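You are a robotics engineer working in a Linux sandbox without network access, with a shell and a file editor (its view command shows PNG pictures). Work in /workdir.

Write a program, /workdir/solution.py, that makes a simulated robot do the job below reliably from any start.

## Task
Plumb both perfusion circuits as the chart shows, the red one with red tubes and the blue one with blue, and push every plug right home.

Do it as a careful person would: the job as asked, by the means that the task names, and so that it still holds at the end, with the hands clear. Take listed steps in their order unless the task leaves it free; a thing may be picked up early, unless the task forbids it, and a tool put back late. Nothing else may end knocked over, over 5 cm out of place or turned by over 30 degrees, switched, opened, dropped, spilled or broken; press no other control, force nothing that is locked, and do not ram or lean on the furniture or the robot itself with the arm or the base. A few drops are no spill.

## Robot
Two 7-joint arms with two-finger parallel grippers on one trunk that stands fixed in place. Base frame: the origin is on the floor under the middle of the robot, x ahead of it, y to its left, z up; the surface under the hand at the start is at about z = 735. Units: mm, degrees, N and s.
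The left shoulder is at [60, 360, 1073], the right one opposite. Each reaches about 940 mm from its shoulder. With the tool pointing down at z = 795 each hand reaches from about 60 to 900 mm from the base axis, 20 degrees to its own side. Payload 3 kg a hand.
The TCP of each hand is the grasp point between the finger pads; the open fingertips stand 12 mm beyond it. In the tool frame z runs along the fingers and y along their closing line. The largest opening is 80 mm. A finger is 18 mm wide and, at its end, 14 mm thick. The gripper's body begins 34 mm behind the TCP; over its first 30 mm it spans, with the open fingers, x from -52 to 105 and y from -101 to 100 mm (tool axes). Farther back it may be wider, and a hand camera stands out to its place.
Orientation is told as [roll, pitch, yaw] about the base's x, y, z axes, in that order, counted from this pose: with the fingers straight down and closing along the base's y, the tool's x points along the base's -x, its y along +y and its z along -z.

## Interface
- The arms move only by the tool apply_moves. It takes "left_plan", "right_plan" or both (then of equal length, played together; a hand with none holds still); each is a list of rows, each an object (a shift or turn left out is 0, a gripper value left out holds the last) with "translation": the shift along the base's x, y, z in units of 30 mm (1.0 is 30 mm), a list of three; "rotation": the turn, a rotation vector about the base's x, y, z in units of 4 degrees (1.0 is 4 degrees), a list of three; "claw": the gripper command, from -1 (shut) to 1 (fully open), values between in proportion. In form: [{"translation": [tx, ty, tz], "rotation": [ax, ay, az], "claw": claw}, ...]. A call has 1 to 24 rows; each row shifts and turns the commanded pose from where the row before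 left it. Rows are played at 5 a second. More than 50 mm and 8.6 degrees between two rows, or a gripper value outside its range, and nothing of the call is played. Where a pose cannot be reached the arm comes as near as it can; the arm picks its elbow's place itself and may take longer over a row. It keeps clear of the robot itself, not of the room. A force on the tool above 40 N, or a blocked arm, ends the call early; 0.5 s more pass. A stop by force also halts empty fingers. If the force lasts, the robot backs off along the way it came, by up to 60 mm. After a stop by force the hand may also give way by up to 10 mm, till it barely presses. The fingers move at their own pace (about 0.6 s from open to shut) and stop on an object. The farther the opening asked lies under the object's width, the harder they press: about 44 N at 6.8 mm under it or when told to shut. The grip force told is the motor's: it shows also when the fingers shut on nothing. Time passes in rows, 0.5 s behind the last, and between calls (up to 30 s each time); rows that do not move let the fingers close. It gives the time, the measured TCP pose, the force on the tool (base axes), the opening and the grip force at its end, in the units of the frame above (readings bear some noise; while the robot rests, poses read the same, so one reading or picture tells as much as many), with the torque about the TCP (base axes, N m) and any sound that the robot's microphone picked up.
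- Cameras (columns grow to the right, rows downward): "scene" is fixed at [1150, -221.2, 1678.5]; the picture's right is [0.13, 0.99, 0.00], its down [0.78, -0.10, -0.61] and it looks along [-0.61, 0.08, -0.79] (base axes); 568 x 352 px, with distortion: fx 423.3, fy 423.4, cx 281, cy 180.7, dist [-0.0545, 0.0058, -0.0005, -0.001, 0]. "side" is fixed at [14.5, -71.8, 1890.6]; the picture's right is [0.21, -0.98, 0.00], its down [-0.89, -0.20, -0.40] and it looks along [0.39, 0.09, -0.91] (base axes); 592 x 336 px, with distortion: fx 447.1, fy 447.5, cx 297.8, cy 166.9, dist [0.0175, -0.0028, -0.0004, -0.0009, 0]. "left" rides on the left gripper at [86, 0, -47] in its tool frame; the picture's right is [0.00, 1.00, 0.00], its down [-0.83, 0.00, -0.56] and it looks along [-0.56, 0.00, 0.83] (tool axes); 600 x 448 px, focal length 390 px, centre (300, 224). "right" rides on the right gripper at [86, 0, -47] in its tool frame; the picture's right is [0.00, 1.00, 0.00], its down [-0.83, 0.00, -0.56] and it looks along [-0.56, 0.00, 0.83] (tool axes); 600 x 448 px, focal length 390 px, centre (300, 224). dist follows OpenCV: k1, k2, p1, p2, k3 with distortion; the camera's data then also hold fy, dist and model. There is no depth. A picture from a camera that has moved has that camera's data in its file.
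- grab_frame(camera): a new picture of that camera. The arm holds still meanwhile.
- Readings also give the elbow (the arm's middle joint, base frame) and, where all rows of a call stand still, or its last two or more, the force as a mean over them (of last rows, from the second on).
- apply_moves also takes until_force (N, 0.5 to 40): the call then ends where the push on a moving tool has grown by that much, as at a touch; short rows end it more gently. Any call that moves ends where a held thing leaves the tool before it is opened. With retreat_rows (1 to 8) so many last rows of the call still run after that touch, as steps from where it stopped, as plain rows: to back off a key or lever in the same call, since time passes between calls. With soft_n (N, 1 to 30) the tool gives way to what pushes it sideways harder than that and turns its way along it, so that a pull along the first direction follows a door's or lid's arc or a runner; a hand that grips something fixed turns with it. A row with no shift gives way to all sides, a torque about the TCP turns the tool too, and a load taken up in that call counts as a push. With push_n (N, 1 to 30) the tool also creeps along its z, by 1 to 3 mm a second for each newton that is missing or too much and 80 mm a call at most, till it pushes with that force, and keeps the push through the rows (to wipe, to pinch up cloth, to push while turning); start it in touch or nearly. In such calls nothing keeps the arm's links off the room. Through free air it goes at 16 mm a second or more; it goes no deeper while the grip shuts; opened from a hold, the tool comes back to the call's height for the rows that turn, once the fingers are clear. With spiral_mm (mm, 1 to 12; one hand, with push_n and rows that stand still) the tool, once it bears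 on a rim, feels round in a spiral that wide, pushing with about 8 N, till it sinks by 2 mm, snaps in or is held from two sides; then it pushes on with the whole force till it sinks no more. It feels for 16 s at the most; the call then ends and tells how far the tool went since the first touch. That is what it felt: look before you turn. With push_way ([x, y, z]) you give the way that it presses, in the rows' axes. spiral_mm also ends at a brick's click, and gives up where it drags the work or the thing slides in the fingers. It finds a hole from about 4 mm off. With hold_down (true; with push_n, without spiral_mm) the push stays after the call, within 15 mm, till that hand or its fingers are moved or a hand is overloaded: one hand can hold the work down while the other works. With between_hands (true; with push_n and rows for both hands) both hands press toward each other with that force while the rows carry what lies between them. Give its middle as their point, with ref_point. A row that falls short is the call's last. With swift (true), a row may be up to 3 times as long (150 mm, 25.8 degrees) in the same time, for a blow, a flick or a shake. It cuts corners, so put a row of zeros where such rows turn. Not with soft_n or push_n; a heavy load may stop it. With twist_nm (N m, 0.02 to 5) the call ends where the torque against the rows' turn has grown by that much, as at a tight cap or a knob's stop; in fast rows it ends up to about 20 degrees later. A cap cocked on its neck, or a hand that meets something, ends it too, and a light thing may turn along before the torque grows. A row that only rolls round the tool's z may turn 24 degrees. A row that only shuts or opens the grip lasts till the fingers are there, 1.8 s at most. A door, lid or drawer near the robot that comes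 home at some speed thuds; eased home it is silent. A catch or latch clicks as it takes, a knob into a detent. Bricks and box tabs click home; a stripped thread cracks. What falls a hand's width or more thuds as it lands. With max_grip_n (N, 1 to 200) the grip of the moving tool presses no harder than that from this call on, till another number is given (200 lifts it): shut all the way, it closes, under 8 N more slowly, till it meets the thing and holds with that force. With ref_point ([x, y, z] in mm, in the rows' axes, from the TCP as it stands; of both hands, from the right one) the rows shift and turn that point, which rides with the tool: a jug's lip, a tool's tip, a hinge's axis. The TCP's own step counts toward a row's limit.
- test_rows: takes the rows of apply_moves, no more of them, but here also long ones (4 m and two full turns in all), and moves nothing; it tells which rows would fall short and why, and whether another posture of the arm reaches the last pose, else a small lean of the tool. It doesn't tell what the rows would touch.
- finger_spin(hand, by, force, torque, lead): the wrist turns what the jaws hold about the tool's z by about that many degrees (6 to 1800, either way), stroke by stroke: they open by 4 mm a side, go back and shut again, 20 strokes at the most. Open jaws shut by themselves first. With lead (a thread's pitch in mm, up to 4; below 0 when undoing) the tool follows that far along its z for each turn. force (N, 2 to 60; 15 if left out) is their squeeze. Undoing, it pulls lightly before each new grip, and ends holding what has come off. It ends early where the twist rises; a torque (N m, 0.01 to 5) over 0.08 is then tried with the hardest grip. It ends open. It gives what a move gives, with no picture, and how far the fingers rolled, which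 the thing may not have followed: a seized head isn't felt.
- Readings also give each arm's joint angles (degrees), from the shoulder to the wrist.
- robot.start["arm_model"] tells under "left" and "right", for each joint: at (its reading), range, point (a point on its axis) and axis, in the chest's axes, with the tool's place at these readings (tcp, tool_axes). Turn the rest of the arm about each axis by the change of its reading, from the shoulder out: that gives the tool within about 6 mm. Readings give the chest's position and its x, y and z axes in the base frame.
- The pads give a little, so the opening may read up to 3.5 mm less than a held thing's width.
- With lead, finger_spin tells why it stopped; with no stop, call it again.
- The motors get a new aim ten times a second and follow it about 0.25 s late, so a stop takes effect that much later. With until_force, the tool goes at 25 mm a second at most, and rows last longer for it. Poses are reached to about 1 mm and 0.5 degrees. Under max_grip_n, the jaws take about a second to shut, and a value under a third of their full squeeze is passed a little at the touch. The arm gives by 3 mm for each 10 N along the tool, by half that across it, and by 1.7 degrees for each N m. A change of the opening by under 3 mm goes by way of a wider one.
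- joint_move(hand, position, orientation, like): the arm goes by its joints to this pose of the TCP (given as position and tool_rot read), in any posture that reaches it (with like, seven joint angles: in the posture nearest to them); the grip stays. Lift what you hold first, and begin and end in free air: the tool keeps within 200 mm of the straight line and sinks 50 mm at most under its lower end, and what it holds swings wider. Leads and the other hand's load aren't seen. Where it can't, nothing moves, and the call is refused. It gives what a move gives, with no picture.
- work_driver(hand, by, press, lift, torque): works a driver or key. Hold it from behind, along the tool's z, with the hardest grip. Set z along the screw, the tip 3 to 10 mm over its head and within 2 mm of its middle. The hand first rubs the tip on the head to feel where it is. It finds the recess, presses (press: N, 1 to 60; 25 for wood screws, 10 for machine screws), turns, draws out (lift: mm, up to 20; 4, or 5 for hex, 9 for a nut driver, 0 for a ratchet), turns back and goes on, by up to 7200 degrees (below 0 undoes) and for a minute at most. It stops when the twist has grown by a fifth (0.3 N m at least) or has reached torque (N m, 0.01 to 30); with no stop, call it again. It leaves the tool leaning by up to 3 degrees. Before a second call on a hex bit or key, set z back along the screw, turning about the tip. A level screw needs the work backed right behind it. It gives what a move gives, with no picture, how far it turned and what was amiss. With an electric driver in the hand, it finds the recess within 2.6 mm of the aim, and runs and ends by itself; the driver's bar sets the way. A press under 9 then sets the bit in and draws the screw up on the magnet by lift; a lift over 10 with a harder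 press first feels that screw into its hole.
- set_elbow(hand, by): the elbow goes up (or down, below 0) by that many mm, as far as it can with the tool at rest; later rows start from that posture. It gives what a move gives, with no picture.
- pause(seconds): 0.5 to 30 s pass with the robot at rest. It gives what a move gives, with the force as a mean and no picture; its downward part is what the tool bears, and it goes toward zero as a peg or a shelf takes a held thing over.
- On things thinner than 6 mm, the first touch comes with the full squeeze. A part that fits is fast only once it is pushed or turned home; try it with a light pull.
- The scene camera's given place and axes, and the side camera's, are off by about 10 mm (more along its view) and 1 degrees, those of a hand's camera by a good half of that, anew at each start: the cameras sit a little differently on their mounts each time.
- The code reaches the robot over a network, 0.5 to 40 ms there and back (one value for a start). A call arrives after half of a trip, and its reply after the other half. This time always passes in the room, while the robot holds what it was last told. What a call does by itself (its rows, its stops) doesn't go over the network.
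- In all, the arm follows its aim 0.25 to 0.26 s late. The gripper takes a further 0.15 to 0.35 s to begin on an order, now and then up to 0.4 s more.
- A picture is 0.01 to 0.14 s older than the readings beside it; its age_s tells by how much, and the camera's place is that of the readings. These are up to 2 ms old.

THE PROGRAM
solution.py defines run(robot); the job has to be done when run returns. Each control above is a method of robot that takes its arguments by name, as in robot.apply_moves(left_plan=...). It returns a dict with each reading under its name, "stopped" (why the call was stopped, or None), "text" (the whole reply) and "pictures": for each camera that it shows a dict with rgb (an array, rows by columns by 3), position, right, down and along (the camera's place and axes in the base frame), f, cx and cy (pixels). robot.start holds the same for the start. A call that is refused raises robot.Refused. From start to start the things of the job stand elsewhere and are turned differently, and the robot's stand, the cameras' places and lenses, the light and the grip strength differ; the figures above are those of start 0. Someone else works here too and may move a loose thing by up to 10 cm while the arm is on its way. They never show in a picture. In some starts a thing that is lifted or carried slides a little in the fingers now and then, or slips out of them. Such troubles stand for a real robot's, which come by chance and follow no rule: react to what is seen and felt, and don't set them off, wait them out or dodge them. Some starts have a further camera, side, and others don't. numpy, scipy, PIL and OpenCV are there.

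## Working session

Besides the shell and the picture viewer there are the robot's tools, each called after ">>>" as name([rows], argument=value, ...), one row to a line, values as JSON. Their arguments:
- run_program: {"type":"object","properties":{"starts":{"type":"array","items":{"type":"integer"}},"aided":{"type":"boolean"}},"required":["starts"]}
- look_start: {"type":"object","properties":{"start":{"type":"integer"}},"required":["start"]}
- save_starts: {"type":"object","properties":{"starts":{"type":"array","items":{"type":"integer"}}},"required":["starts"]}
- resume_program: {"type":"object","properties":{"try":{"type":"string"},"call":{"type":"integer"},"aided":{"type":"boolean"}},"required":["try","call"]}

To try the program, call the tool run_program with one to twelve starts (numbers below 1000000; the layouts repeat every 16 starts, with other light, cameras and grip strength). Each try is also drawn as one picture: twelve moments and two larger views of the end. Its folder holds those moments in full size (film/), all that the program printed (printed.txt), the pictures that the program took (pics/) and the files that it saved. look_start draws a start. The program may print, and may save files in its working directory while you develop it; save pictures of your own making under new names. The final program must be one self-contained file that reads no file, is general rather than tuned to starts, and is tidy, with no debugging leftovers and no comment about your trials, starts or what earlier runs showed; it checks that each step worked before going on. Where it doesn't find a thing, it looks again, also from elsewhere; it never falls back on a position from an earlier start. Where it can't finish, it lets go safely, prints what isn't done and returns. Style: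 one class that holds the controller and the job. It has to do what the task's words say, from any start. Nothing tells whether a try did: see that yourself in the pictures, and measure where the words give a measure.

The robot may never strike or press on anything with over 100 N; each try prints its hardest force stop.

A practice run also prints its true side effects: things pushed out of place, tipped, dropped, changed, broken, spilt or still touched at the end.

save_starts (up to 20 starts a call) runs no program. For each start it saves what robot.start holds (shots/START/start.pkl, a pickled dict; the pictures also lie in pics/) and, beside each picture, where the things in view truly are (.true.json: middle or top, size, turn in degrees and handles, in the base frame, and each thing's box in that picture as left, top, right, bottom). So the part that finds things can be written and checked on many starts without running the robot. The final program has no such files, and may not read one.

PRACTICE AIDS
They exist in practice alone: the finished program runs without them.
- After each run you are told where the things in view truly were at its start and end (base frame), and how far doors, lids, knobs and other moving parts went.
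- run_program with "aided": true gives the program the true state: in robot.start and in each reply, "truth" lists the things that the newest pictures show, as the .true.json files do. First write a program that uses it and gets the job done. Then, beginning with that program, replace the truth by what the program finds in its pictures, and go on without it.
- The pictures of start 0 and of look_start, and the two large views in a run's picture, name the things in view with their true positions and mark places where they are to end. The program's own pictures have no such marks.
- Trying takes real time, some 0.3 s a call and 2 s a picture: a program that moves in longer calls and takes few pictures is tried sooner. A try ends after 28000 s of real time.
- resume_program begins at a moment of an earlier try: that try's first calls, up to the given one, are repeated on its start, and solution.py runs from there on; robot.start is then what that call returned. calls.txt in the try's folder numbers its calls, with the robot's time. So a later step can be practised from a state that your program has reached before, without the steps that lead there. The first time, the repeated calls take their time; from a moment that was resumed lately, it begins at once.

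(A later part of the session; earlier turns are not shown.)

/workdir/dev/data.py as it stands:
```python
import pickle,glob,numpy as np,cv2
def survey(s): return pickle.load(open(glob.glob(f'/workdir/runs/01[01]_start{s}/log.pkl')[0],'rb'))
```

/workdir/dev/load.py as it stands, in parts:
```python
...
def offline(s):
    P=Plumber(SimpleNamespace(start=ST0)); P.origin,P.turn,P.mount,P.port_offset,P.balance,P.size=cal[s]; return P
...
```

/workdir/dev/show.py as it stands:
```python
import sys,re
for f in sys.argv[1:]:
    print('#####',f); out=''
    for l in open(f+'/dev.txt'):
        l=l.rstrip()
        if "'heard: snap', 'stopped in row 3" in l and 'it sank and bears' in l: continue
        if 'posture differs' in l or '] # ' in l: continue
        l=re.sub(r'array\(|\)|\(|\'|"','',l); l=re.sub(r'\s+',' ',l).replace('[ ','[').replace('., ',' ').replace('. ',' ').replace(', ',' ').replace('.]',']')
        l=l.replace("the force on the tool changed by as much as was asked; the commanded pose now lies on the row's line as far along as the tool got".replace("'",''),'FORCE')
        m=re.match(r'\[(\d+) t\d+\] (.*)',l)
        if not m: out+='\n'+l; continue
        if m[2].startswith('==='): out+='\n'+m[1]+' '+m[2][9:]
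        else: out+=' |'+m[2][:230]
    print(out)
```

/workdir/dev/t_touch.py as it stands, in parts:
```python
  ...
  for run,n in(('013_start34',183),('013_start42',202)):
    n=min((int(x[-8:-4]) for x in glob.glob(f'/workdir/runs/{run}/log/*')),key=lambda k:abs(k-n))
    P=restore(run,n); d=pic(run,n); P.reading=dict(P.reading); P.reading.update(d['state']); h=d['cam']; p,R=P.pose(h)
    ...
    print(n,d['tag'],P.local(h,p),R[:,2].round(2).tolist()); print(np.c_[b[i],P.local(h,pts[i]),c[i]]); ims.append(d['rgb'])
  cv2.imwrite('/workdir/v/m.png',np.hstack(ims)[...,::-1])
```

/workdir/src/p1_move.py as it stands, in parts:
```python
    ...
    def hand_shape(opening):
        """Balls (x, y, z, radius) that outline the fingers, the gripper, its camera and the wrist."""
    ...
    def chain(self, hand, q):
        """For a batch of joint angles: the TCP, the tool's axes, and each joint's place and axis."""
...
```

>>> run_program(starts=[37,38,39,40,41,43], aided=true)

```text
start 37: the program ran to its end; ended at 1065 s after 462 calls; force stops 0; side effects: none; picture: runs/015_start37/film.png
truly, at the start (base frame, mm): red tube middle [501.0, 175.0, 739.0]; red plug middle [370.0, 188.0, 741.0], turned -96.0 degrees; red plug middle [631.0, 162.0, 741.0], turned -96.0 degrees; red tube middle [575.0, 265.0, 740.0]; red plug middle [467.0, 191.0, 741.0], turned -56.0 degrees; red plug middle [683.0, 340.0, 741.0], turned -55.0 degrees; red tube middle [616.0, 258.0, 739.0]; red plug middle [491.0, 299.0, 741.0], turned -107.0 degrees; red plug middle [742.0, 223.0, 741.0], turned -103.0 degrees; red tube middle [515.0, 363.0, 739.0]; red plug middle [397.0, 305.0, 741.0], turned -64.0 degrees; red plug middle [632.0, 420.0, 741.0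], turned -64.0 degrees; blue tube middle [560.0, -415.0, 739.0]; blue plug middle [434.0, -381.0, 741.0], turned -105.0 degrees; blue plug middle [687.0, -449.0, 741.0], turned -105.0 degrees; blue tube middle [608.0, -454.0, 739.0]
truly, at the end (base frame, mm): red tube middle [589.0, 35.0, 840.0]; red plug middle [603.0, -11.0, 785.0], turned 89.0 degrees; red plug middle [635.0, 85.0, 830.0], turned 5.0 degrees; red tube middle [549.0, 33.0, 811.0]; red plug middle [584.0, 132.0, 745.0], turned 156.0 degrees; red plug middle [495.0, -26.0, 792.0], turned 99.0 degrees; red tube middle [458.0, 56.0, 873.0]; red plug middle [505.0, 85.0, 830.0], turned 0.0 degrees; red tube middle [525.0, -66.0, 835.0]; red plug middle [495.0, -70.0, 792.0], turned -85.0 degrees; red plug middle [603.0, -59.0, 785.0], turned -90.0 degrees; blue tube middle [458.0, -195.0, 856.0]; blue plug middle [495.0, -174.0, 792.0], turned -103.0 degrees; blue plug middle [410.0, -190.0, 784.0], turned 38.0 degrees; blue tube middle [459.0, -257.0, 873.0]; blue plug middle [410.0, -246.0, 784.0], turned -114.0 degrees
red CHIP IN: no plug can be brought there
red CHIP IN: no plug can be brought there
red CHIP IN: no plug can be brought there
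seated 15 calls 462

start 38: the program ran to its end; ended at 1233 s after 582 calls; force stops 1, the hardest at 40 N; side effects: none; picture: runs/015_start38/film.png
truly, at the start (base frame, mm): red tube middle [429.0, 121.0, 739.0]; red plug middle [298.0, 124.0, 741.0], turned -92.0 degrees; red plug middle [560.0, 117.0, 741.0], turned -92.0 degrees; red tube middle [452.0, 170.0, 739.0]; red plug middle [321.0, 165.0, 741.0], turned -88.0 degrees; red plug middle [583.0, 176.0, 741.0], turned -88.0 degrees; red tube middle [552.0, 227.0, 739.0]; red plug middle [422.0, 244.0, 741.0], turned -98.0 degrees; red plug middle [682.0, 209.0, 741.0], turned -98.0 degrees; red tube middle [508.0, 300.0, 739.0]; red plug middle [391.0, 359.0, 741.0], turned -117.0 degrees; red plug middle [625.0, 241.0, 741.0], turned -117.0 degrees; blue tube middle [461.0, -402.0, 739.0]; blue plug middle [330.0, -407.0, 741.0], turned -88.0 degrees; blue plug middle [592.0, -397.0, 741.0], turned -88.0 degrees; blue tube middle [521.0, -475.0, 739.0]
truly, at the end (base frame, mm): red tube middle [535.0, -28.0, 858.0]; red plug middle [458.0, -105.0, 796.0], turned -55.0 degrees; red plug middle [585.0, 35.0, 830.0], turned -12.0 degrees; red tube middle [423.0, -50.0, 781.0]; red plug middle [553.0, -61.0, 785.0], turned 90.0 degrees; red plug middle [307.0, -27.0, 746.0], turned 89.0 degrees; red tube middle [479.0, 6.0, 763.0]; red plug middle [405.0, -82.0, 757.0], turned -58.0 degrees; red plug middle [551.0, 112.0, 742.0], turned -31.0 degrees; red tube middle [476.0, -113.0, 836.0]; red plug middle [553.0, -109.0, 785.0], turned 90.0 degrees; red plug middle [445.0, -120.0, 792.0], turned 92.0 degrees; blue tube middle [412.0, -360.0, 809.0]; blue plug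 middle [360.0, -296.0, 784.0], turned -112.0 degrees; blue plug middle [459.0, -457.0, 745.0], turned -164.0 degrees; blue tube middle [497.0, -285.0, 812.0]
red PUMP IN: the hand did not get where it was sent
red FEED: something is in the fingers' way
blue FEED: there is no free way for the arm
blue FEED: there is no free way for the arm
blue FEED: there is no free way for the arm
blue TRAP IN: there is no free way for the arm
blue TRAP IN: there is no free way for the arm
blue TRAP IN: something is in the fingers' way
red TRAP OUT: the plug did not go in
red TRAP OUT: no plug can be brought there
red TRAP OUT: no plug can be brought there
blue CHIP IN: there is no free way for the arm
blue CHIP IN: there is no free way for the arm
blue CHIP IN: there is no free way for the arm
red CHIP OUT: no plug can be brought there
red CHIP OUT: no plug can be brought there
red CHIP OUT: no plug can be brought there
blue WASTE: there is no free way for the arm
blue WASTE: there is no free way for the arm
blue WASTE: there is no free way for the arm
seated 8 calls 527

start 39: the program ran to its end; ended at 1027 s after 455 calls; force stops 0; side effects: none; picture: runs/015_start39/film.png
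truly, at the start (base frame, mm): red tube middle [625.0, 202.0, 739.0]; red plug middle [494.0, 194.0, 741.0], turned -87.0 degrees; red plug middle [755.0, 209.0, 741.0], turned -87.0 degrees; red tube middle [580.0, 258.0, 739.0]; red plug middle [449.0, 251.0, 741.0], turned -88.0 degrees; red plug middle [711.0, 265.0, 741.0], turned -88.0 degrees; red tube middle [502.0, 255.0, 741.0]; red plug middle [374.0, 275.0, 741.0], turned -92.0 degrees; red plug middle [617.0, 198.0, 745.0], turned -127.0 degrees; red tube middle [500.0, 355.0, 739.0]; red plug middle [377.0, 401.0, 741.0], turned -111.0 degrees; red plug middle [623.0, 309.0, 741.0], turned -111.0 degrees; blue tube middle [627.0, -366.0, 739.0]; blue plug middle [497.0, -383.0, 741.0], turned -83.0 degrees; blue plug middle [757.0, -349.0, 741.0], turned -83.0 degrees; blue tube middle [596.0, -447.0, 739.0]
truly, at the end (base frame, mm): red tube middle [458.0, 56.0, 873.0]; red plug middle [410.0, 46.0, 784.0], turned -80.0 degrees; red plug middle [505.0, 85.0, 830.0], turned 1.0 degrees; red tube middle [525.0, -69.0, 839.0]; red plug middle [603.0, -59.0, 786.0], turned 90.0 degrees; red plug middle [495.0, -70.0, 792.0], turned 90.0 degrees; red tube middle [590.0, 33.0, 841.0]; red plug middle [603.0, -11.0, 785.0], turned 90.0 degrees; red plug middle [635.0, 85.0, 830.0], turned 10.0 degrees; red tube middle [548.0, 32.0, 808.0]; red plug middle [579.0, 134.0, 745.0], turned 155.0 degrees; red plug middle [495.0, -26.0, 792.0], turned 104.0 degrees; blue tube middle [459.0, -257.0, 873.0]; blue plug middle [410.0, -246.0, 784.0], turned -100.0 degrees; blue plug middle [505.0, -285.0, 830.0], turned 178.0 degrees; blue tube middle [549.0, -236.0, 812.0]
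red CHIP IN: no plug can be brought there
red CHIP IN: no plug can be brought there
red CHIP IN: no plug can be brought there
blue CHIP IN: no plug can be brought there
blue CHIP IN: no plug can be brought there
blue CHIP IN: no plug can be brought there
seated 14 calls 455

start 40: the program ran to its end; ended at 1139 s after 466 calls; force stops 0; side effects: none; picture: runs/015_start40/film.png
truly, at the start (base frame, mm): red tube middle [603.0, 268.0, 739.0]; red plug middle [478.0, 307.0, 741.0], turned -108.0 degrees; red plug middle [728.0, 229.0, 741.0], turned -107.0 degrees; red tube middle [538.0, 241.0, 739.0]; red plug middle [409.0, 262.0, 741.0], turned -105.0 degrees; red plug middle [668.0, 233.0, 741.0], turned -93.0 degrees; red tube middle [582.0, 306.0, 739.0]; red plug middle [456.0, 271.0, 741.0], turned -74.0 degrees; red plug middle [710.0, 335.0, 741.0], turned -79.0 degrees; red tube middle [537.0, 352.0, 739.0]; red plug middle [407.0, 335.0, 741.0], turned -83.0 degrees; red plug middle [667.0, 369.0, 741.0], turned -83.0 degrees; blue tube middle [668.0, -332.0, 739.0]; blue plug middle [540.0, -304.0, 741.0], turned -102.0 degrees; blue plug middle [796.0, -360.0, 741.0], turned -102.0 degrees; blue tube middle [543.0, -365.0, 739.0]
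truly, at the end (base frame, mm): red tube middle [508.0, 106.0, 873.0]; red plug middle [555.0, 135.0, 830.0], turned -172.0 degrees; red plug middle [460.0, 96.0, 784.0], turned 103.0 degrees; red tube middle [574.0, -15.0, 837.0]; red plug middle [653.0, -9.0, 785.0], turned 91.0 degrees; red plug middle [545.0, -20.0, 792.0], turned 92.0 degrees; red tube middle [510.0, 45.0, 856.0]; red plug middle [545.0, 24.0, 792.0], turned -76.0 degrees; red plug middle [460.0, 40.0, 784.0], turned 137.0 degrees; red tube middle [538.0, 18.0, 777.0]; red plug middle [653.0, 39.0, 785.0], turned 91.0 degrees; red plug middle [488.0, 74.0, 752.0], turned 169.0 degrees; blue tube middle [509.0, -207.0, 873.0]; blue plug middle [460.0, -196.0, 784.0], turned -100.0 degrees; blue plug middle [555.0, -235.0, 830.0], turned 171.0 degrees; blue tube middle [638.0, -184.0, 842.0]
red FEED: no plug can be brought there
red FEED: no plug can be brought there
red FEED: no plug can be brought there
blue TRAP IN: no plug can be brought there
blue TRAP IN: no plug can be brought there
blue TRAP IN: no plug can be brought there
blue TRAP OUT: the hand did not get where it was sent
seated 14 calls 466

start 41: the program ran to its end; ended at 1169 s after 460 calls; force stops 0; side effects: none; picture: runs/015_start41/film.png
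truly, at the start (base frame, mm): red tube middle [696.0, 199.0, 739.0]; red plug middle [566.0, 186.0, 741.0], turned -85.0 degrees; red plug middle [827.0, 212.0, 741.0], turned -85.0 degrees; red tube middle [648.0, 205.0, 740.0]; red plug middle [517.0, 217.0, 741.0], turned -95.0 degrees; red plug middle [778.0, 194.0, 742.0], turned -95.0 degrees; red tube middle [623.0, 257.0, 740.0]; red plug middle [492.0, 264.0, 741.0], turned -93.0 degrees; red plug middle [754.0, 250.0, 742.0], turned -93.0 degrees; red tube middle [714.0, 262.0, 739.0]; red plug middle [587.0, 230.0, 741.0], turned -78.0 degrees; red plug middle [841.0, 294.0, 741.0], turned -76.0 degrees; blue tube middle [712.0, -417.0, 739.0]; blue plug middle [584.0, -441.0, 741.0], turned -73.0 degrees; blue plug middle [842.0, -413.0, 741.0], turned -92.0 degrees; blue tube middle [657.0, -427.0, 739.0]
truly, at the end (base frame, mm): red tube middle [559.0, 55.0, 873.0]; red plug middle [510.0, 46.0, 784.0], turned -80.0 degrees; red plug middle [605.0, 85.0, 830.0], turned 3.0 degrees; red tube middle [585.0, -46.0, 780.0]; red plug middle [703.0, -59.0, 785.0], turned 90.0 degrees; red plug middle [537.0, 41.0, 753.0], turned 8.0 degrees; red tube middle [689.0, 34.0, 840.0]; red plug middle [703.0, -11.0, 785.0], turned 90.0 degrees; red plug middle [735.0, 85.0, 830.0], turned 8.0 degrees; red tube middle [561.0, -5.0, 855.0]; red plug middle [595.0, -26.0, 792.0], turned -77.0 degrees; red plug middle [510.0, -10.0, 784.0], turned 135.0 degrees; blue tube middle [559.0, -258.0, 874.0]; blue plug middle [510.0, -246.0, 784.0], turned -110.0 degrees; blue plug middle [605.0, -285.0, 830.0], turned 172.0 degrees; blue tube middle [559.0, -195.0, 855.0]
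blue PUMP IN: the plug is not where it was seen
red TRAP IN: no plug can be brought there
red TRAP IN: no plug can be brought there
red TRAP IN: no plug can be brought there
blue TRAP IN: no plug can be brought there
blue TRAP IN: no plug can be brought there
blue TRAP IN: no plug can be brought there
seated 14 calls 460

start 43: the program ran to its end; ended at 1121 s after 552 calls; force stops 0; side effects: none; picture: runs/015_start43/film.png
truly, at the start (base frame, mm): red tube middle [427.0, 131.0, 739.0]; red plug middle [296.0, 131.0, 741.0], turned -90.0 degrees; red plug middle [558.0, 132.0, 742.0], turned -88.0 degrees; red tube middle [508.0, 131.0, 739.0]; red plug middle [380.0, 162.0, 741.0], turned -103.0 degrees; red plug middle [635.0, 101.0, 741.0], turned -103.0 degrees; red tube middle [505.0, 203.0, 739.0]; red plug middle [374.0, 201.0, 741.0], turned -89.0 degrees; red plug middle [636.0, 205.0, 741.0], turned -89.0 degrees; red tube middle [463.0, 311.0, 739.0]; red plug middle [340.0, 356.0, 741.0], turned -110.0 degrees; red plug middle [586.0, 266.0, 741.0], turned -110.0 degrees; blue tube middle [495.0, -418.0, 739.0]; blue plug middle [364.0, -418.0, 741.0], turned -90.0 degrees; blue plug middle [626.0, -418.0, 741.0], turned -90.0 degrees; blue tube middle [516.0, -468.0, 739.0]
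truly, at the end (base frame, mm): red tube middle [475.0, -119.0, 836.0]; red plug middle [553.0, -109.0, 785.0], turned 90.0 degrees; red plug middle [445.0, -120.0, 792.0], turned 89.0 degrees; red tube middle [408.0, 6.0, 873.0]; red plug middle [360.0, -4.0, 784.0], turned -79.0 degrees; red plug middle [455.0, 35.0, 830.0], turned 1.0 degrees; red tube middle [410.0, -55.0, 856.0]; red plug middle [445.0, -76.0, 792.0], turned -63.0 degrees; red plug middle [360.0, -60.0, 784.0], turned 91.0 degrees; red tube middle [541.0, -16.0, 843.0]; red plug middle [553.0, -61.0, 785.0], turned 88.0 degrees; red plug middle [585.0, 35.0, 830.0], turned 14.0 degrees; blue tube middle [437.0, -302.0, 821.0]; blue plug middle [405.0, -393.0, 748.0], turned -64.0 degrees; blue plug middle [445.0, -224.0, 792.0], turned 78.0 degrees; blue tube middle [423.0, -197.0, 781.0]
blue FEED: there is no free way for the arm
blue FEED: there is no free way for the arm
blue FEED: there is no free way for the arm
blue TRAP IN: there is no free way for the arm
blue TRAP IN: there is no free way for the arm
blue TRAP IN: there is no free way for the arm
blue TRAP OUT: the hand did not get where it was sent
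blue CHIP IN: there is no free way for the arm
blue CHIP IN: there is no free way for the arm
blue CHIP IN: there is no free way for the arm
blue CHIP OUT: no plug can be brought there
blue CHIP OUT: no plug can be brought there
blue CHIP OUT: no plug can be brought there
seated 11 calls 507
```

```bash
cd /workdir; for s in 37 38 39 40 41 43; do echo "## $s"; python3 dev/show.py runs/015_start$s | grep -E '!!!|REFUSED|short|heard' | cut -c1-520 | awk '{k=$2 $3 $4; if (c[k]++<1) print}'; done
```

```text
## 37
259 left CHIP IN TRAP OUT cpu 149 |plugs 3 1 |tube [59 244 1] 1.00/0.71 |plan 40 0s None |!!! setback no plug can be brought there
## 38
25 left PUMP IN None cpu 8 |plugs 3 8 |plan 615 0s [-194 275 7] sl45 sk0 c0 p45 lee25 |plan 2 0s st-15 lee40 |picked 0.89 w 11.6 true 0.4 0.3 |plan 2 0s st-15 lee40 |apply_moves [stopped in row 22 left hand: the force on the tool passed its limit at 40 N the readings are from after the stop; the commanded pose is now the measured one] |short [-0.8 1.1 0.8] [52 38 -3 113 -84 39 -64] [0.4 0.1 -1.1] |!!! setback the hand did not get where it was sent
72 left FEED PUMP IN cpu 34 |plugs 3 3 |tube [-182 114 2] 1.00/0.80 |tube [-188 88 1] 1.00/0.79 |tube [83 82 14] 0.97/0.56 |plan 196 0s [-182 114 2] sl40 sk0 c17 p st100 lee19 |apply_moves [stopped in row 5 left hand: FORCE] |short [1.2 -3.4 7.2] [18 41 40 120 -32 57 95] [-0.2 -0.3 1.9] |!!! setback something is in the fingers way
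108 right PUMP IN None cpu 71 |plugs 3 8 |plan 600 0s [-144 477 7] sl45 sk0 c0 p45 lee25 |plan 2 0s st-15 lee10 |picked 0.95 w 11.9 |plan 2 0s st-15 lee10 |apply_moves [stopped in row 3 right hand: FORCE] |short [-5.6 1.2 2.2] [32 22 -14 140 -134 29 -34] [0.3 -1.0 0.4] |in 9.1 1.3 -2.1 w 11.9
134 right FEED PUMP IN cpu 85 |REFUSED joint_move it found no way there; nothing moved [36 -38 -30 155 -17 65 -44] [78 -71 -59 172 -77 73 -94] |REFUSED joint_move it found no way there; nothing moved [64 -54 -46 154 -36 67 -75] [78 -71 -59 172 -77 73 -94] |REFUSED joint_move it found no way there; nothing moved [74 -57 -56 155 -47 70 -69] [78 -71 -59 172 -77 73 -94] |REFUSED joint_move it found no way there; nothing moved [85 -59 -66 153 -51 75 -91] [78 -71 -59 172 -77 73 -94] |REFUSED joint_move it found no way th
246 right TRAP IN PUMP OUT cpu 151 |REFUSED joint_move it found no way there; nothing moved [52 -71 -25 165 -36 80 -52] [96 -89 -67 169 -86 95 -86] |REFUSED joint_move it found no way there; nothing moved [82 -75 -65 156 -89 61 -60] [96 -89 -67 169 -86 95 -86] |REFUSED joint_move it found no way there; nothing moved [87 -78 -64 156 -80 74 -64] [96 -89 -67 169 -86 95 -86] |REFUSED joint_move it found no way there; nothing moved [91 -71 -62 156 -75 83 -75] [96 -89 -67 169 -86 95 -86] |REFUSED joint_move it found no w
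291 left TRAP OUT None cpu 183 |plugs 3 2 |plan 105 0s [-69 396 6] sl45 sk0 c0 p25 lee34 |plan 12 1s st-12 lee11 |picked 0.92 w 11.6 true 0.8 1.6 |plan 12 1s st-12 lee13 |apply_moves [the left tool went since the first touch: [-7.1 -0.7 -5.2] stopped in row 3 left hand: it sank and bears again or is held from two sides; the commanded pose is now the measured one] |apply_moves [the left tool went since the first touch: [-2.0 0.7 -4.6] stopped in row 3 left hand: it sank and bears again or is held from two sides; the
369 right CHIP IN TRAP OUT cpu 222 |REFUSED joint_move it found no way there; nothing moved [34 -68 -36 165 -42 74 -85] [64 -87 -70 169 -87 83 -116] |REFUSED joint_move it found no way there; nothing moved [58 -62 -52 158 -53 79 -102] [64 -87 -70 169 -87 83 -116] |REFUSED joint_move it found no way there; nothing moved [84 -71 -64 146 -58 90 -111] [64 -87 -70 169 -87 83 -116] |REFUSED joint_move it found no way there; nothing moved [75 -69 -68 149 -58 84 -105] [64 -87 -70 169 -87 83 -116] |REFUSED joint_move it fou
406 left CHIP OUT None cpu 247 |plugs 3 2 |plan 6 0s [82 275 6] sl80 sk15 c14 p25 lee37 |plan 20 0s None |plan 0 0s None |!!! setback no plug can be brought there
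458 right WASTE CHIP OUT cpu 279 |REFUSED joint_move it found no way there; nothing moved [-3 -49 -7 161 -8 67 -68] [45 -91 -72 171 -86 81 -133] |REFUSED joint_move it found no way there; nothing moved [2 -38 -13 157 -15 71 -89] [45 -91 -72 171 -86 81 -133] |REFUSED joint_move it found no way there; nothing moved [41 -46 -37 153 -41 76 -105] [45 -91 -72 171 -86 81 -133] |REFUSED joint_move it found no way there; nothing moved [63 -66 -54 152 -67 93 -142] [45 -91 -72 171 -86 81 -133] |REFUSED joint_move it found no 
## 39
249 left CHIP IN TRAP OUT cpu 116 |plugs 3 2 |tube [54 246 1] 1.00/0.87 |plan 20 0s None |!!! setback no plug can be brought there
301 right CHIP IN TRAP OUT cpu 148 |plugs 3 2 |tube [-44 285 6] 0.67/0.84 |tube [69 244 1] 1.00/0.75 |plan 48 0s None |!!! setback no plug can be brought there
## 40
50 left FEED PUMP IN cpu 23 |plugs 3 1 |tube [-84 137 16] 1.00/0.73 |plan 0 0s None |!!! setback no plug can be brought there
195 right TRAP IN PUMP OUT cpu 142 |plugs 3 1 |tube [-86 138 16] 1.00/0.77 |plan 0 0s None |!!! setback no plug can be brought there
269 right TRAP OUT None cpu 210 |plugs 3 3 |plan 84 1s [-63 297 6] sl45 sk0 c0 p0 lee7 |plan 12 0s st-12 lee21 |picked 0.95 w 12.1 |apply_moves [right hand out of reach approached as far as the arm can: row 1 row 1: the arm is stretched; short by 7.0 mm and 0.0 degrees] |short [-2.4 0.8 -6.3] [-4 59 2 26 7 139 10] [-0.1 0.4 -0.6] |!!! setback the hand did not get where it was sent |apply_moves [heard: thud thud] |apply_moves [right hand out of reach approached as far as the arm can: row 1 row 1: the arm is stretche
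## 41
71 right PUMP IN None cpu 38 |plugs 3 9 |plan 813 4s [172 344 61] sl55 sk0 c2 p45 lee10 |plan 2 0s st-15 lee34 |!!! setback the plug is not where it was seen
184 left TRAP IN PUMP OUT cpu 117 |plugs 3 1 |tube [-137 116 52] 0.83/0.43 |plan 0 0s None |!!! setback no plug can be brought there
209 right TRAP IN PUMP OUT cpu 159 |plugs 3 0 |# |plan 0 0s None |!!! setback no plug can be brought there
## 43
111 right FEED PUMP IN cpu 63 |REFUSED joint_move it found no way there; nothing moved [46 -43 -32 157 -20 67 -41] [79 -72 -60 172 -77 74 -94] |REFUSED joint_move it found no way there; nothing moved [72 -58 -68 148 -22 68 -83] [79 -72 -60 172 -77 74 -94] |REFUSED joint_move it found no way there; nothing moved [77 -50 -63 156 -57 49 -100] [79 -72 -60 172 -77 74 -94] |REFUSED joint_move it found no way there; nothing moved [77 -49 -58 156 -53 57 -112] [79 -72 -60 172 -77 74 -94] |REFUSED joint_move it found no way 
224 right TRAP IN PUMP OUT cpu 122 |REFUSED joint_move it found no way there; nothing moved [50 -57 -22 165 -31 70 -53] [87 -70 -61 169 -78 76 -88] |REFUSED joint_move it found no way there; nothing moved [63 -46 -42 157 -36 66 -74] [87 -70 -61 169 -78 76 -88] |REFUSED joint_move it found no way there; nothing moved [73 -60 -58 156 -31 60 -78] [87 -70 -61 169 -78 76 -88] |REFUSED joint_move it found no way there; nothing moved [88 -65 -58 154 -53 74 -75] [87 -70 -61 169 -78 76 -88] |REFUSED joint_move it found no w
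313 right TRAP OUT None cpu 165 |plugs 3 5 |tube [-182 120 1] 1.00/0.87 |tube [165 268 6] 0.50/0.72 |plan 141 0s [-42 344 6] sl50 sk0 c1 p25 lee11 |plan 12 0s st-12 lee8 |picked 0.98 w 11.5 |plan 12 0s st-12 lee8 |apply_moves [right hand out of reach approached as far as the arm can: row 8 row 8: joint 6 at its end 1 is at the shoulder; short by 7.0 mm and 5.0 degrees] |short [-2.8 -5.6 21.8] [-69 -53 116 170 4 -32 79] [-0.6 0.4 0.8] |!!! setback the hand did not get where it was sent
367 right CHIP IN TRAP OUT cpu 192 |REFUSED joint_move it found no way there; nothing moved [-2 -44 8 161 -6 63 -42] [57 -70 -65 169 -80 65 -117] |REFUSED joint_move it found no way there; nothing moved [30 -44 -23 157 -20 66 -87] [57 -70 -65 169 -80 65 -117] |REFUSED joint_move it found no way there; nothing moved [56 -49 -51 155 -38 68 -115] [57 -70 -65 169 -80 65 -117] |REFUSED joint_move it found no way there; nothing moved [58 -51 -52 154 -43 72 -126] [57 -70 -65 169 -80 65 -117] |REFUSED joint_move it found n
450 right CHIP OUT None cpu 228 |plugs 3 3 |tube [-182 120 2] 1.00/0.84 |tube [-49 266 1] 0.94/0.83 |tube [-75 252 1] 0.97/0.81 |plan 0 0s None |!!! setback no plug can be brought there
```

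```bash
cd /workdir && cat > dev/mont.py <<'EOF'
import sys,pickle,glob,numpy as np,cv2
# mont.py run:n[+k] ... : montage of the logged pictures at or after call n
ims=[]
for a in sys.argv[1:]:
    run,n=a.split(':'); n,k=(n+'+1').split('+')[:2]
    fs=[f for f in sorted(glob.glob(f'/workdir/runs/{run}/log/*')) if int(f[-8:-4])>=int(n)][:int(k)]
    for f in fs:
        d=pickle.load(open(f,'rb')); im=np.zeros((448,600,3),np.uint8); r=d['rgb'][:448,:600]; im[:r.shape[0],:r.shape[1]]=r
        cv2.putText(im,f"{run[-7:]} {d['n']} {d['cam']} {d['tag']}",(4,14),0,0.5,(255,255,0),1); ims.append(im)
c=min(3,len(ims)); ims+=[ims[0]*0]*(-len(ims)%c)
cv2.imwrite('/workdir/v/m.png',np.vstack([np.hstack(ims[i:i+c]) for i in range(0,len(ims),c)])[...,::-1])
EOF
python3 dev/mont.py 015_start39:249+2 015_start40:50+1 015_start40:195+1 015_start41:184+1 015_start38:72+1; for s in 37 39 40 41; do python3 dev/show.py runs/015_start$s | grep -E 'TRAP OUT|PUMP' | awk '{k=$2 $3 $4 $5; if (c[k]++<1) print}' | sed -E 's/cpu [0-9]+ //; s/\|plugs [0-9 ]+//; s/\|plan [0-9]+ [0-9]+s//g; s/\|picked.*//' | cut -c1-120; done
```

```text
39 left PUMP IN None  [-171 289 6] sl45 sk0 c0 p45 lee21  st-15 lee40 
64 left FEED PUMP IN |tube [-183 107 1] 1.00/0.87  [-183 107 1] sl45 sk0 c0 p st100 lee23 
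85 right PUMP IN None  [-184 417 6] sl45 sk0 c0 p45 lee22  st-15 lee21 
111 right FEED PUMP IN |tube [-194 90 19] 1.00/0.90  [-194 90 19] sl45 sk0 c0 p st100 lee17 
134 left PUMP OUT None  [119 527 6] sl50 sk0 c2 p45 lee8  st0 lee35 
159 right PUMP OUT None  [-189 340 6] sl45 sk0 c0 p45 lee27  st-0 lee14 
184 left TRAP IN PUMP OUT |tube [-185 63 1] 1.00/0.88  [-185 63 1] sl45 sk0 c0 p st0 lee25 
206 right TRAP IN PUMP OUT |tube [-184 74 1] 1.00/0.90  [-184 74 1] sl45 sk0 c0 p st-0 lee18 
231 left TRAP OUT None  [169 448 6] sl45 sk0 c1 p45 lee19  st-12 lee19 
259 left CHIP IN TRAP OUT |tube [59 244 1] 1.00/0.71  None |!!! setback no plug can be brought there
284 right TRAP OUT None  [-106 276 6] sl40 sk-15 c10 p45 lee18  st-12 lee11 
310 right CHIP IN TRAP OUT |tube [-43 260 18] 1.00/0.87  [-43 260 18] sl45 sk0 c0 p st-15 lee9 
25 left PUMP IN None  [-168 376 7] sl45 sk0 c0 p45 lee21  st-15 lee40 
50 left FEED PUMP IN |tube [-180 125 2] 1.00/0.85  [-180 125 2] sl45 sk0 c0 p st100 lee25 
71 right PUMP IN None  [-82 454 6] sl45 sk0 c0 p45 lee31  st-15 lee21 
96 right FEED PUMP IN |tube [-178 128 3] 1.00/0.82  [-178 128 3] sl45 sk0 c0 p st100 lee17 
119 left PUMP OUT None  [-92 351 6] sl45 sk0 c0 p25 lee21  st0 lee38 
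146 right PUMP OUT None  [-188 385 7] sl45 sk0 c0 p45 lee23  st-0 lee14 
172 left TRAP IN PUMP OUT |tube [-191 59 2] 1.00/0.85  [-191 59 2] sl45 sk0 c0 p st0 lee28 
194 right TRAP IN PUMP OUT |tube [-187 52 2] 1.00/0.81  [-187 52 2] sl45 sk0 c0 p st-0 lee19 
218 left TRAP OUT None  [110 404 6] sl50 sk0 c2 p25 lee8  st-12 lee16 
249 left CHIP IN TRAP OUT |tube [54 246 1] 1.00/0.87  None |!!! setback no plug can be brought there
274 right TRAP OUT None  [-71 316 6] sl50 sk0 c1 p25 lee18  st-12 lee10 
301 right CHIP IN TRAP OUT |tube [-44 285 6] 0.67/0.84 |tube [69 244 1] 1.00/0.75  None |!!! setback no plug can be brou
25 left PUMP IN None  [-182 383 6] sl45 sk0 c0 p45 lee18  st-15 lee39 
50 left FEED PUMP IN |tube [-84 137 16] 1.00/0.73  None |!!! setback no plug can be brought there
74 right PUMP IN None  [-180 321 6] sl45 sk0 c0 p45 lee14  st-15 lee34 
99 right FEED PUMP IN |tube [-177 150 8] 1.00/0.86  [-177 150 8] sl45 sk0 c0 p st100 lee22 
120 left PUMP OUT None |tube [109 282 7] 0.64/0.84 |tube [168 275 7] 0.53/0.82 |tube [-82 136 15] 0.81/0.69  [-180 316 7
146 right PUMP OUT None  [189 440 6] sl45 sk0 c0 p45 lee8  st-0 lee21 
173 left TRAP IN PUMP OUT |tube [-188 20 1] 1.00/0.90 |tube [-84 137 15] 1.00/0.76  [-188 20 1] sl45 sk0 c0 p st-0 lee21
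195 right TRAP IN PUMP OUT |tube [-86 138 16] 1.00/0.77  None |!!! setback no plug can be brought there
220 left TRAP OUT None |tube [168 274 7] 0.47/0.81 |tube [-83 138 15] 0.86/0.66  [-133 317 6] sl45 sk0 c1 p45 lee17  st-
246 left CHIP IN TRAP OUT |tube [-55 254 16] 0.94/0.89 |tube [-84 139 16] 0.94/0.77 |tube [-93 132 40] 0.67/0.46 |tube [
269 right TRAP OUT None  [-63 297 6] sl45 sk0 c0 p0 lee7  st-12 lee21 
315 right CHIP IN TRAP OUT |tube [-50 250 6] 0.75/0.93 |tube [-62 250 7] 1.00/0.85  [-62 250 7] sl45 sk0 c3 p st-15 lee1
25 left PUMP IN None  [-148 366 8] sl45 sk0 c0 p0 lee22  st-15 lee39 
50 left FEED PUMP IN |tube [-181 119 1] 1.00/0.87  [-181 119 1] sl45 sk0 c0 p st100 lee33 
71 right PUMP IN None  [172 344 61] sl55 sk0 c2 p45 lee10  st-15 lee34 |!!! setback the plug is not where it was seen
111 right FEED PUMP IN |tube [-183 91 1] 1.00/0.89  [-183 91 1] sl45 sk0 c0 p st100 lee27 
132 left PUMP OUT None  [-123 318 7] sl55 sk0 c2 p0 lee25  st0 lee29 
158 right PUMP OUT None  [-184 293 6] sl50 sk0 c1 p25 lee18  st-0 lee18 
184 left TRAP IN PUMP OUT |tube [-137 116 52] 0.83/0.43  None |!!! setback no plug can be brought there
209 right TRAP IN PUMP OUT |#  None |!!! setback no plug can be brought there
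234 left TRAP OUT None  [-52 327 6] sl62 sk0 c3 p0 lee6  None  [-52 327 6] sl70 sk0 c5 p0 lee31  None  [-52 327 6] sl80 
260 left CHIP IN TRAP OUT |tube [-74 286 6] 0.81/0.89 |tube [-56 257 16] 0.97/0.87  [-56 257 16] sl45 sk0 c0 p st-15 lee
282 right TRAP OUT None |tube [39 223 14] 0.64/0.72  [-115 342 6] sl50 sk0 c1 p0 lee23  st-12 lee10 
310 right CHIP IN TRAP OUT |tube [40 224 16] 0.92/0.89 |tube [49 252 1] 1.00/0.63  [49 252 1] sl50 sk0 c1 p st-60 lee13 
```

View /workdir/v/m.png

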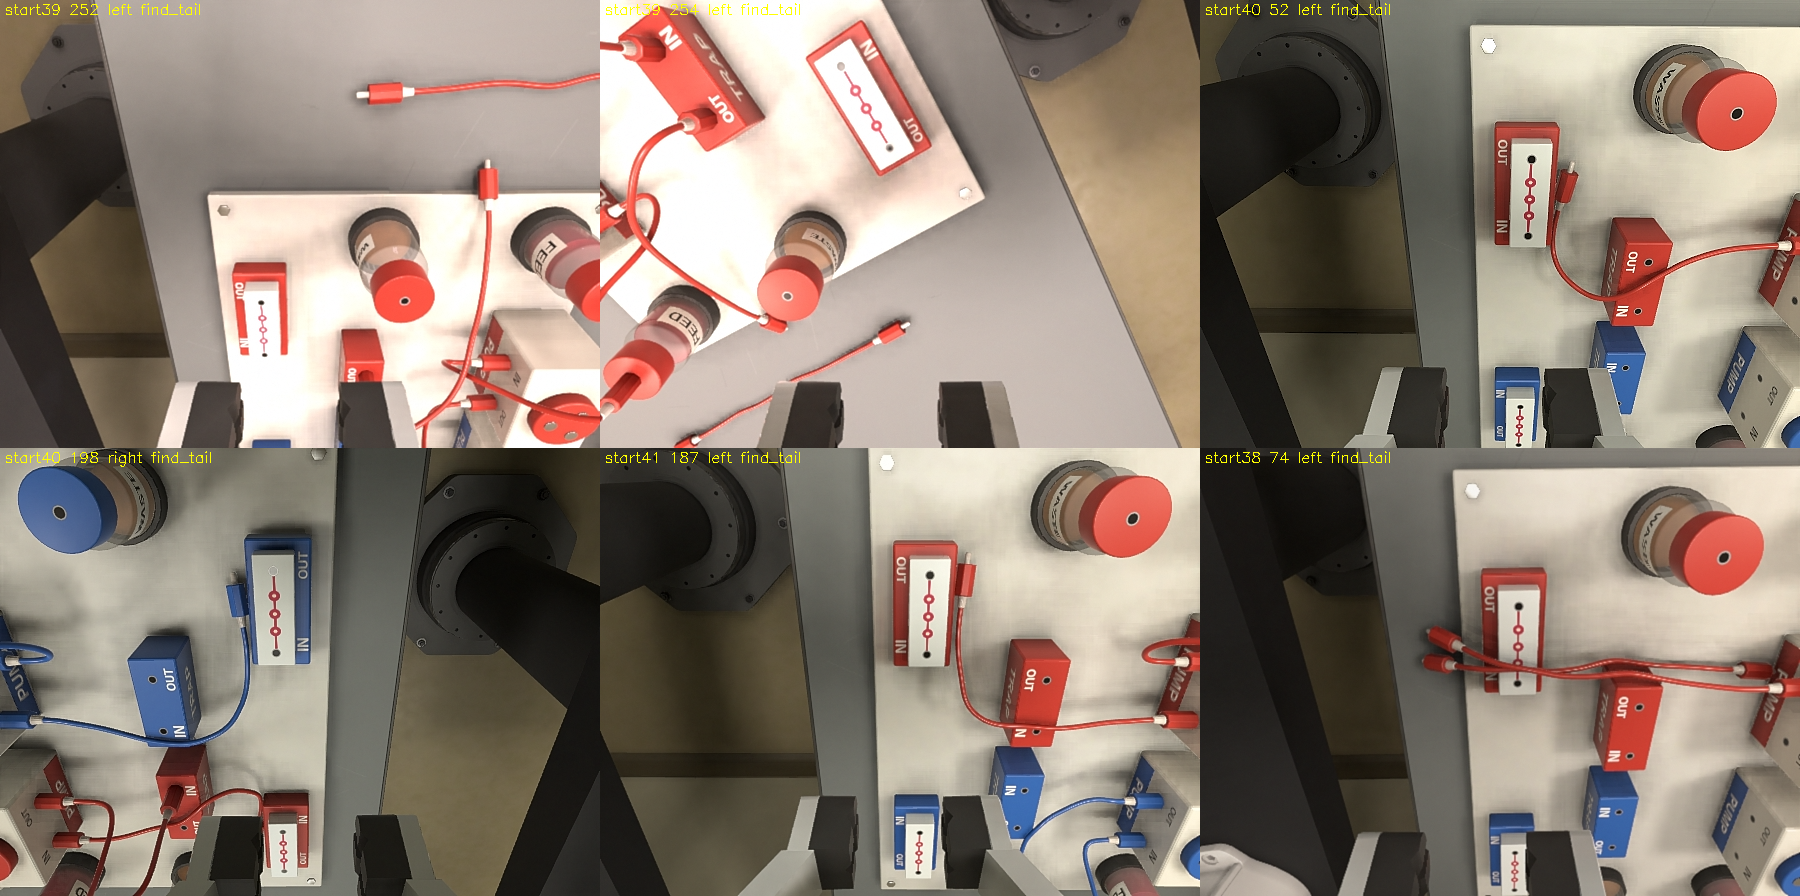

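```bash
cd /workdir && cat > dev/t_ref.py <<'EOF'
exec(open('/workdir/dev/load.py').read())
P=offline(16); P.origin=np.array([476,-150,735.]); h='right'
for tag,q in(('REF',[78,-71,-59,172,-77,73,-94]),('REF',[96,-89,-67,169,-86,95,-86]),('REF',[64,-87,-70,169,-87,83,-116]),('REF',[45,-91,-72,171,-86,81,-133]),('REF',[87,-70,-61,169,-78,76,-88]),('REF',[57,-70,-65,169,-80,65,-117]),
  ('ok',[52,-71,-25,165,-36,80,-52]),('ok',[34,-68,-36,165,-42,74,-85]),('ok',[-69,-53,116,170,4,-32,79]),('ok',[-2,-44,8,161,-6,63,-42]),('ok',[91,-71,-62,156,-75,83,-75])):
    tcp,tool,J,_=P.chain(h,np.array([q],float)); sh=J[0,0]; b=P.hand_shape(24); pts=tcp[0]+b[:,:3]@tool[0].T
    print(tag,q,tcp[0].round(),'wrist-sh %.0f j7-sh %.0f hand-sh %.0f'%(np.linalg.norm(J[0,4]-sh),np.linalg.norm(J[0,6]-sh),(np.linalg.norm(pts-sh,axis=1)-b[:,3]).min()),'elbow',J[0,3].round(),'wrist',J[0,4].round())
EOF
python3 dev/t_ref.py; grep -h REFUSED runs/015*/dev.txt | sed 's/.*\] \[/[/' | sort | uniq -c | sort -rn | head -20; grep -h REFUSED runs/015*/dev.txt | sed 's/.*REFUSED//; s/\[.*//' | sort | uniq -c
```

```text
REF [78, -71, -59, 172, -77, 73, -94] [ 348. -240.  969.] wrist-sh 224 j7-sh 285 hand-sh 217 elbow [  70. -653. 1216.] wrist [ 260. -314. 1162.]
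REF [96, -89, -67, 169, -86, 95, -86] [ 346. -214.  967.] wrist-sh 241 j7-sh 296 hand-sh 223 elbow [ 168. -666. 1111.] wrist [ 272. -290. 1165.]
REF [64, -87, -70, 169, -87, 83, -116] [ 396. -354.  967.] wrist-sh 241 j7-sh 305 hand-sh 234 elbow [  -8. -676. 1118.] wrist [ 281. -413. 1152.]
REF [45, -91, -72, 171, -86, 81, -133] [ 378. -434.  966.] wrist-sh 230 j7-sh 295 hand-sh 223 elbow [-108. -639. 1093.] wrist [ 245. -476. 1143.]
REF [87, -70, -61, 169, -78, 76, -88] [ 351. -216.  968.] wrist-sh 241 j7-sh 299 hand-sh 226 elbow [ 117. -646. 1219.] wrist [ 271. -289. 1166.]
REF [57, -70, -65, 169, -80, 65, -117] [ 401. -354.  970.] wrist-sh 241 j7-sh 308 hand-sh 236 elbow [ -33. -640. 1214.] wrist [ 282. -412. 1152.]
ok [52, -71, -25, 165, -36, 80, -52] [ 316. -295. 1092.] wrist-sh 264 j7-sh 272 hand-sh 160 elbow [ -82. -598. 1247.] wrist [ 214. -342. 1286.]
ok [34, -68, -36, 165, -42, 74, -85] [ 348. -402. 1063.] wrist-sh 264 j7-sh 288 hand-sh 192 elbow [-135. -550. 1253.] wrist [ 237. -425. 1257.]
ok [-69, -53, 116, 170, 4, -32, 79] [ 432. -224.  845.] wrist-sh 235 j7-sh 373 hand-sh 218 elbow [  31.  -77. 1234.] wrist [ 245. -265.  964.]
ok [-2, -44, 8, 161, -6, 63, -42] [ 368. -357. 1051.] wrist-sh 286 j7-sh 317 hand-sh 228 elbow [-100. -343. 1357.] wrist [ 279. -328. 1255.]
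ok [91, -71, -62, 156, -75, 83, -75] [ 423. -242. 1015.] wrist-sh 314 j7-sh 360 hand-sh 273 elbow [ 138. -645. 1213.] wrist [ 336. -306. 1212.]
     20 [ 79. -72. -60. 172. -77.  74. -94.]
     10 [  37.  -72.  -66.  171.  -77.   61. -136.]
      5 [ 96. -89. -67. 169. -86.  95. -86.]
      5 [ 90. -76. -64. 169. -81.  82. -87.]
      5 [ 87. -71. -62. 169. -78.  76. -88.]
      5 [ 87. -71. -61. 169. -78.  76. -88.]
      5 [ 87. -70. -61. 169. -78.  76. -88.]
      5 [ 78. -72. -60. 172. -77.  74. -94.]
      5 [ 78. -71. -59. 172. -77.  73. -94.]
      5 [  64.  -87.  -70.  169.  -87.   83. -116.]
      5 [  63.  -83.  -69.  169.  -85.   79. -116.]
      5 [  60.  -78.  -68.  169.  -83.   73. -116.]
      5 [  57.  -71.  -65.  169.  -80.   66. -117.]
      5 [  57.  -70.  -65.  169.  -80.   65. -117.]
      5 [  56.  -71.  -65.  170.  -79.   66. -117.]
      5 [  45.  -91.  -72.  171.  -86.   81. -133.]
    100  joint_move it found no way there; nothing moved 
```

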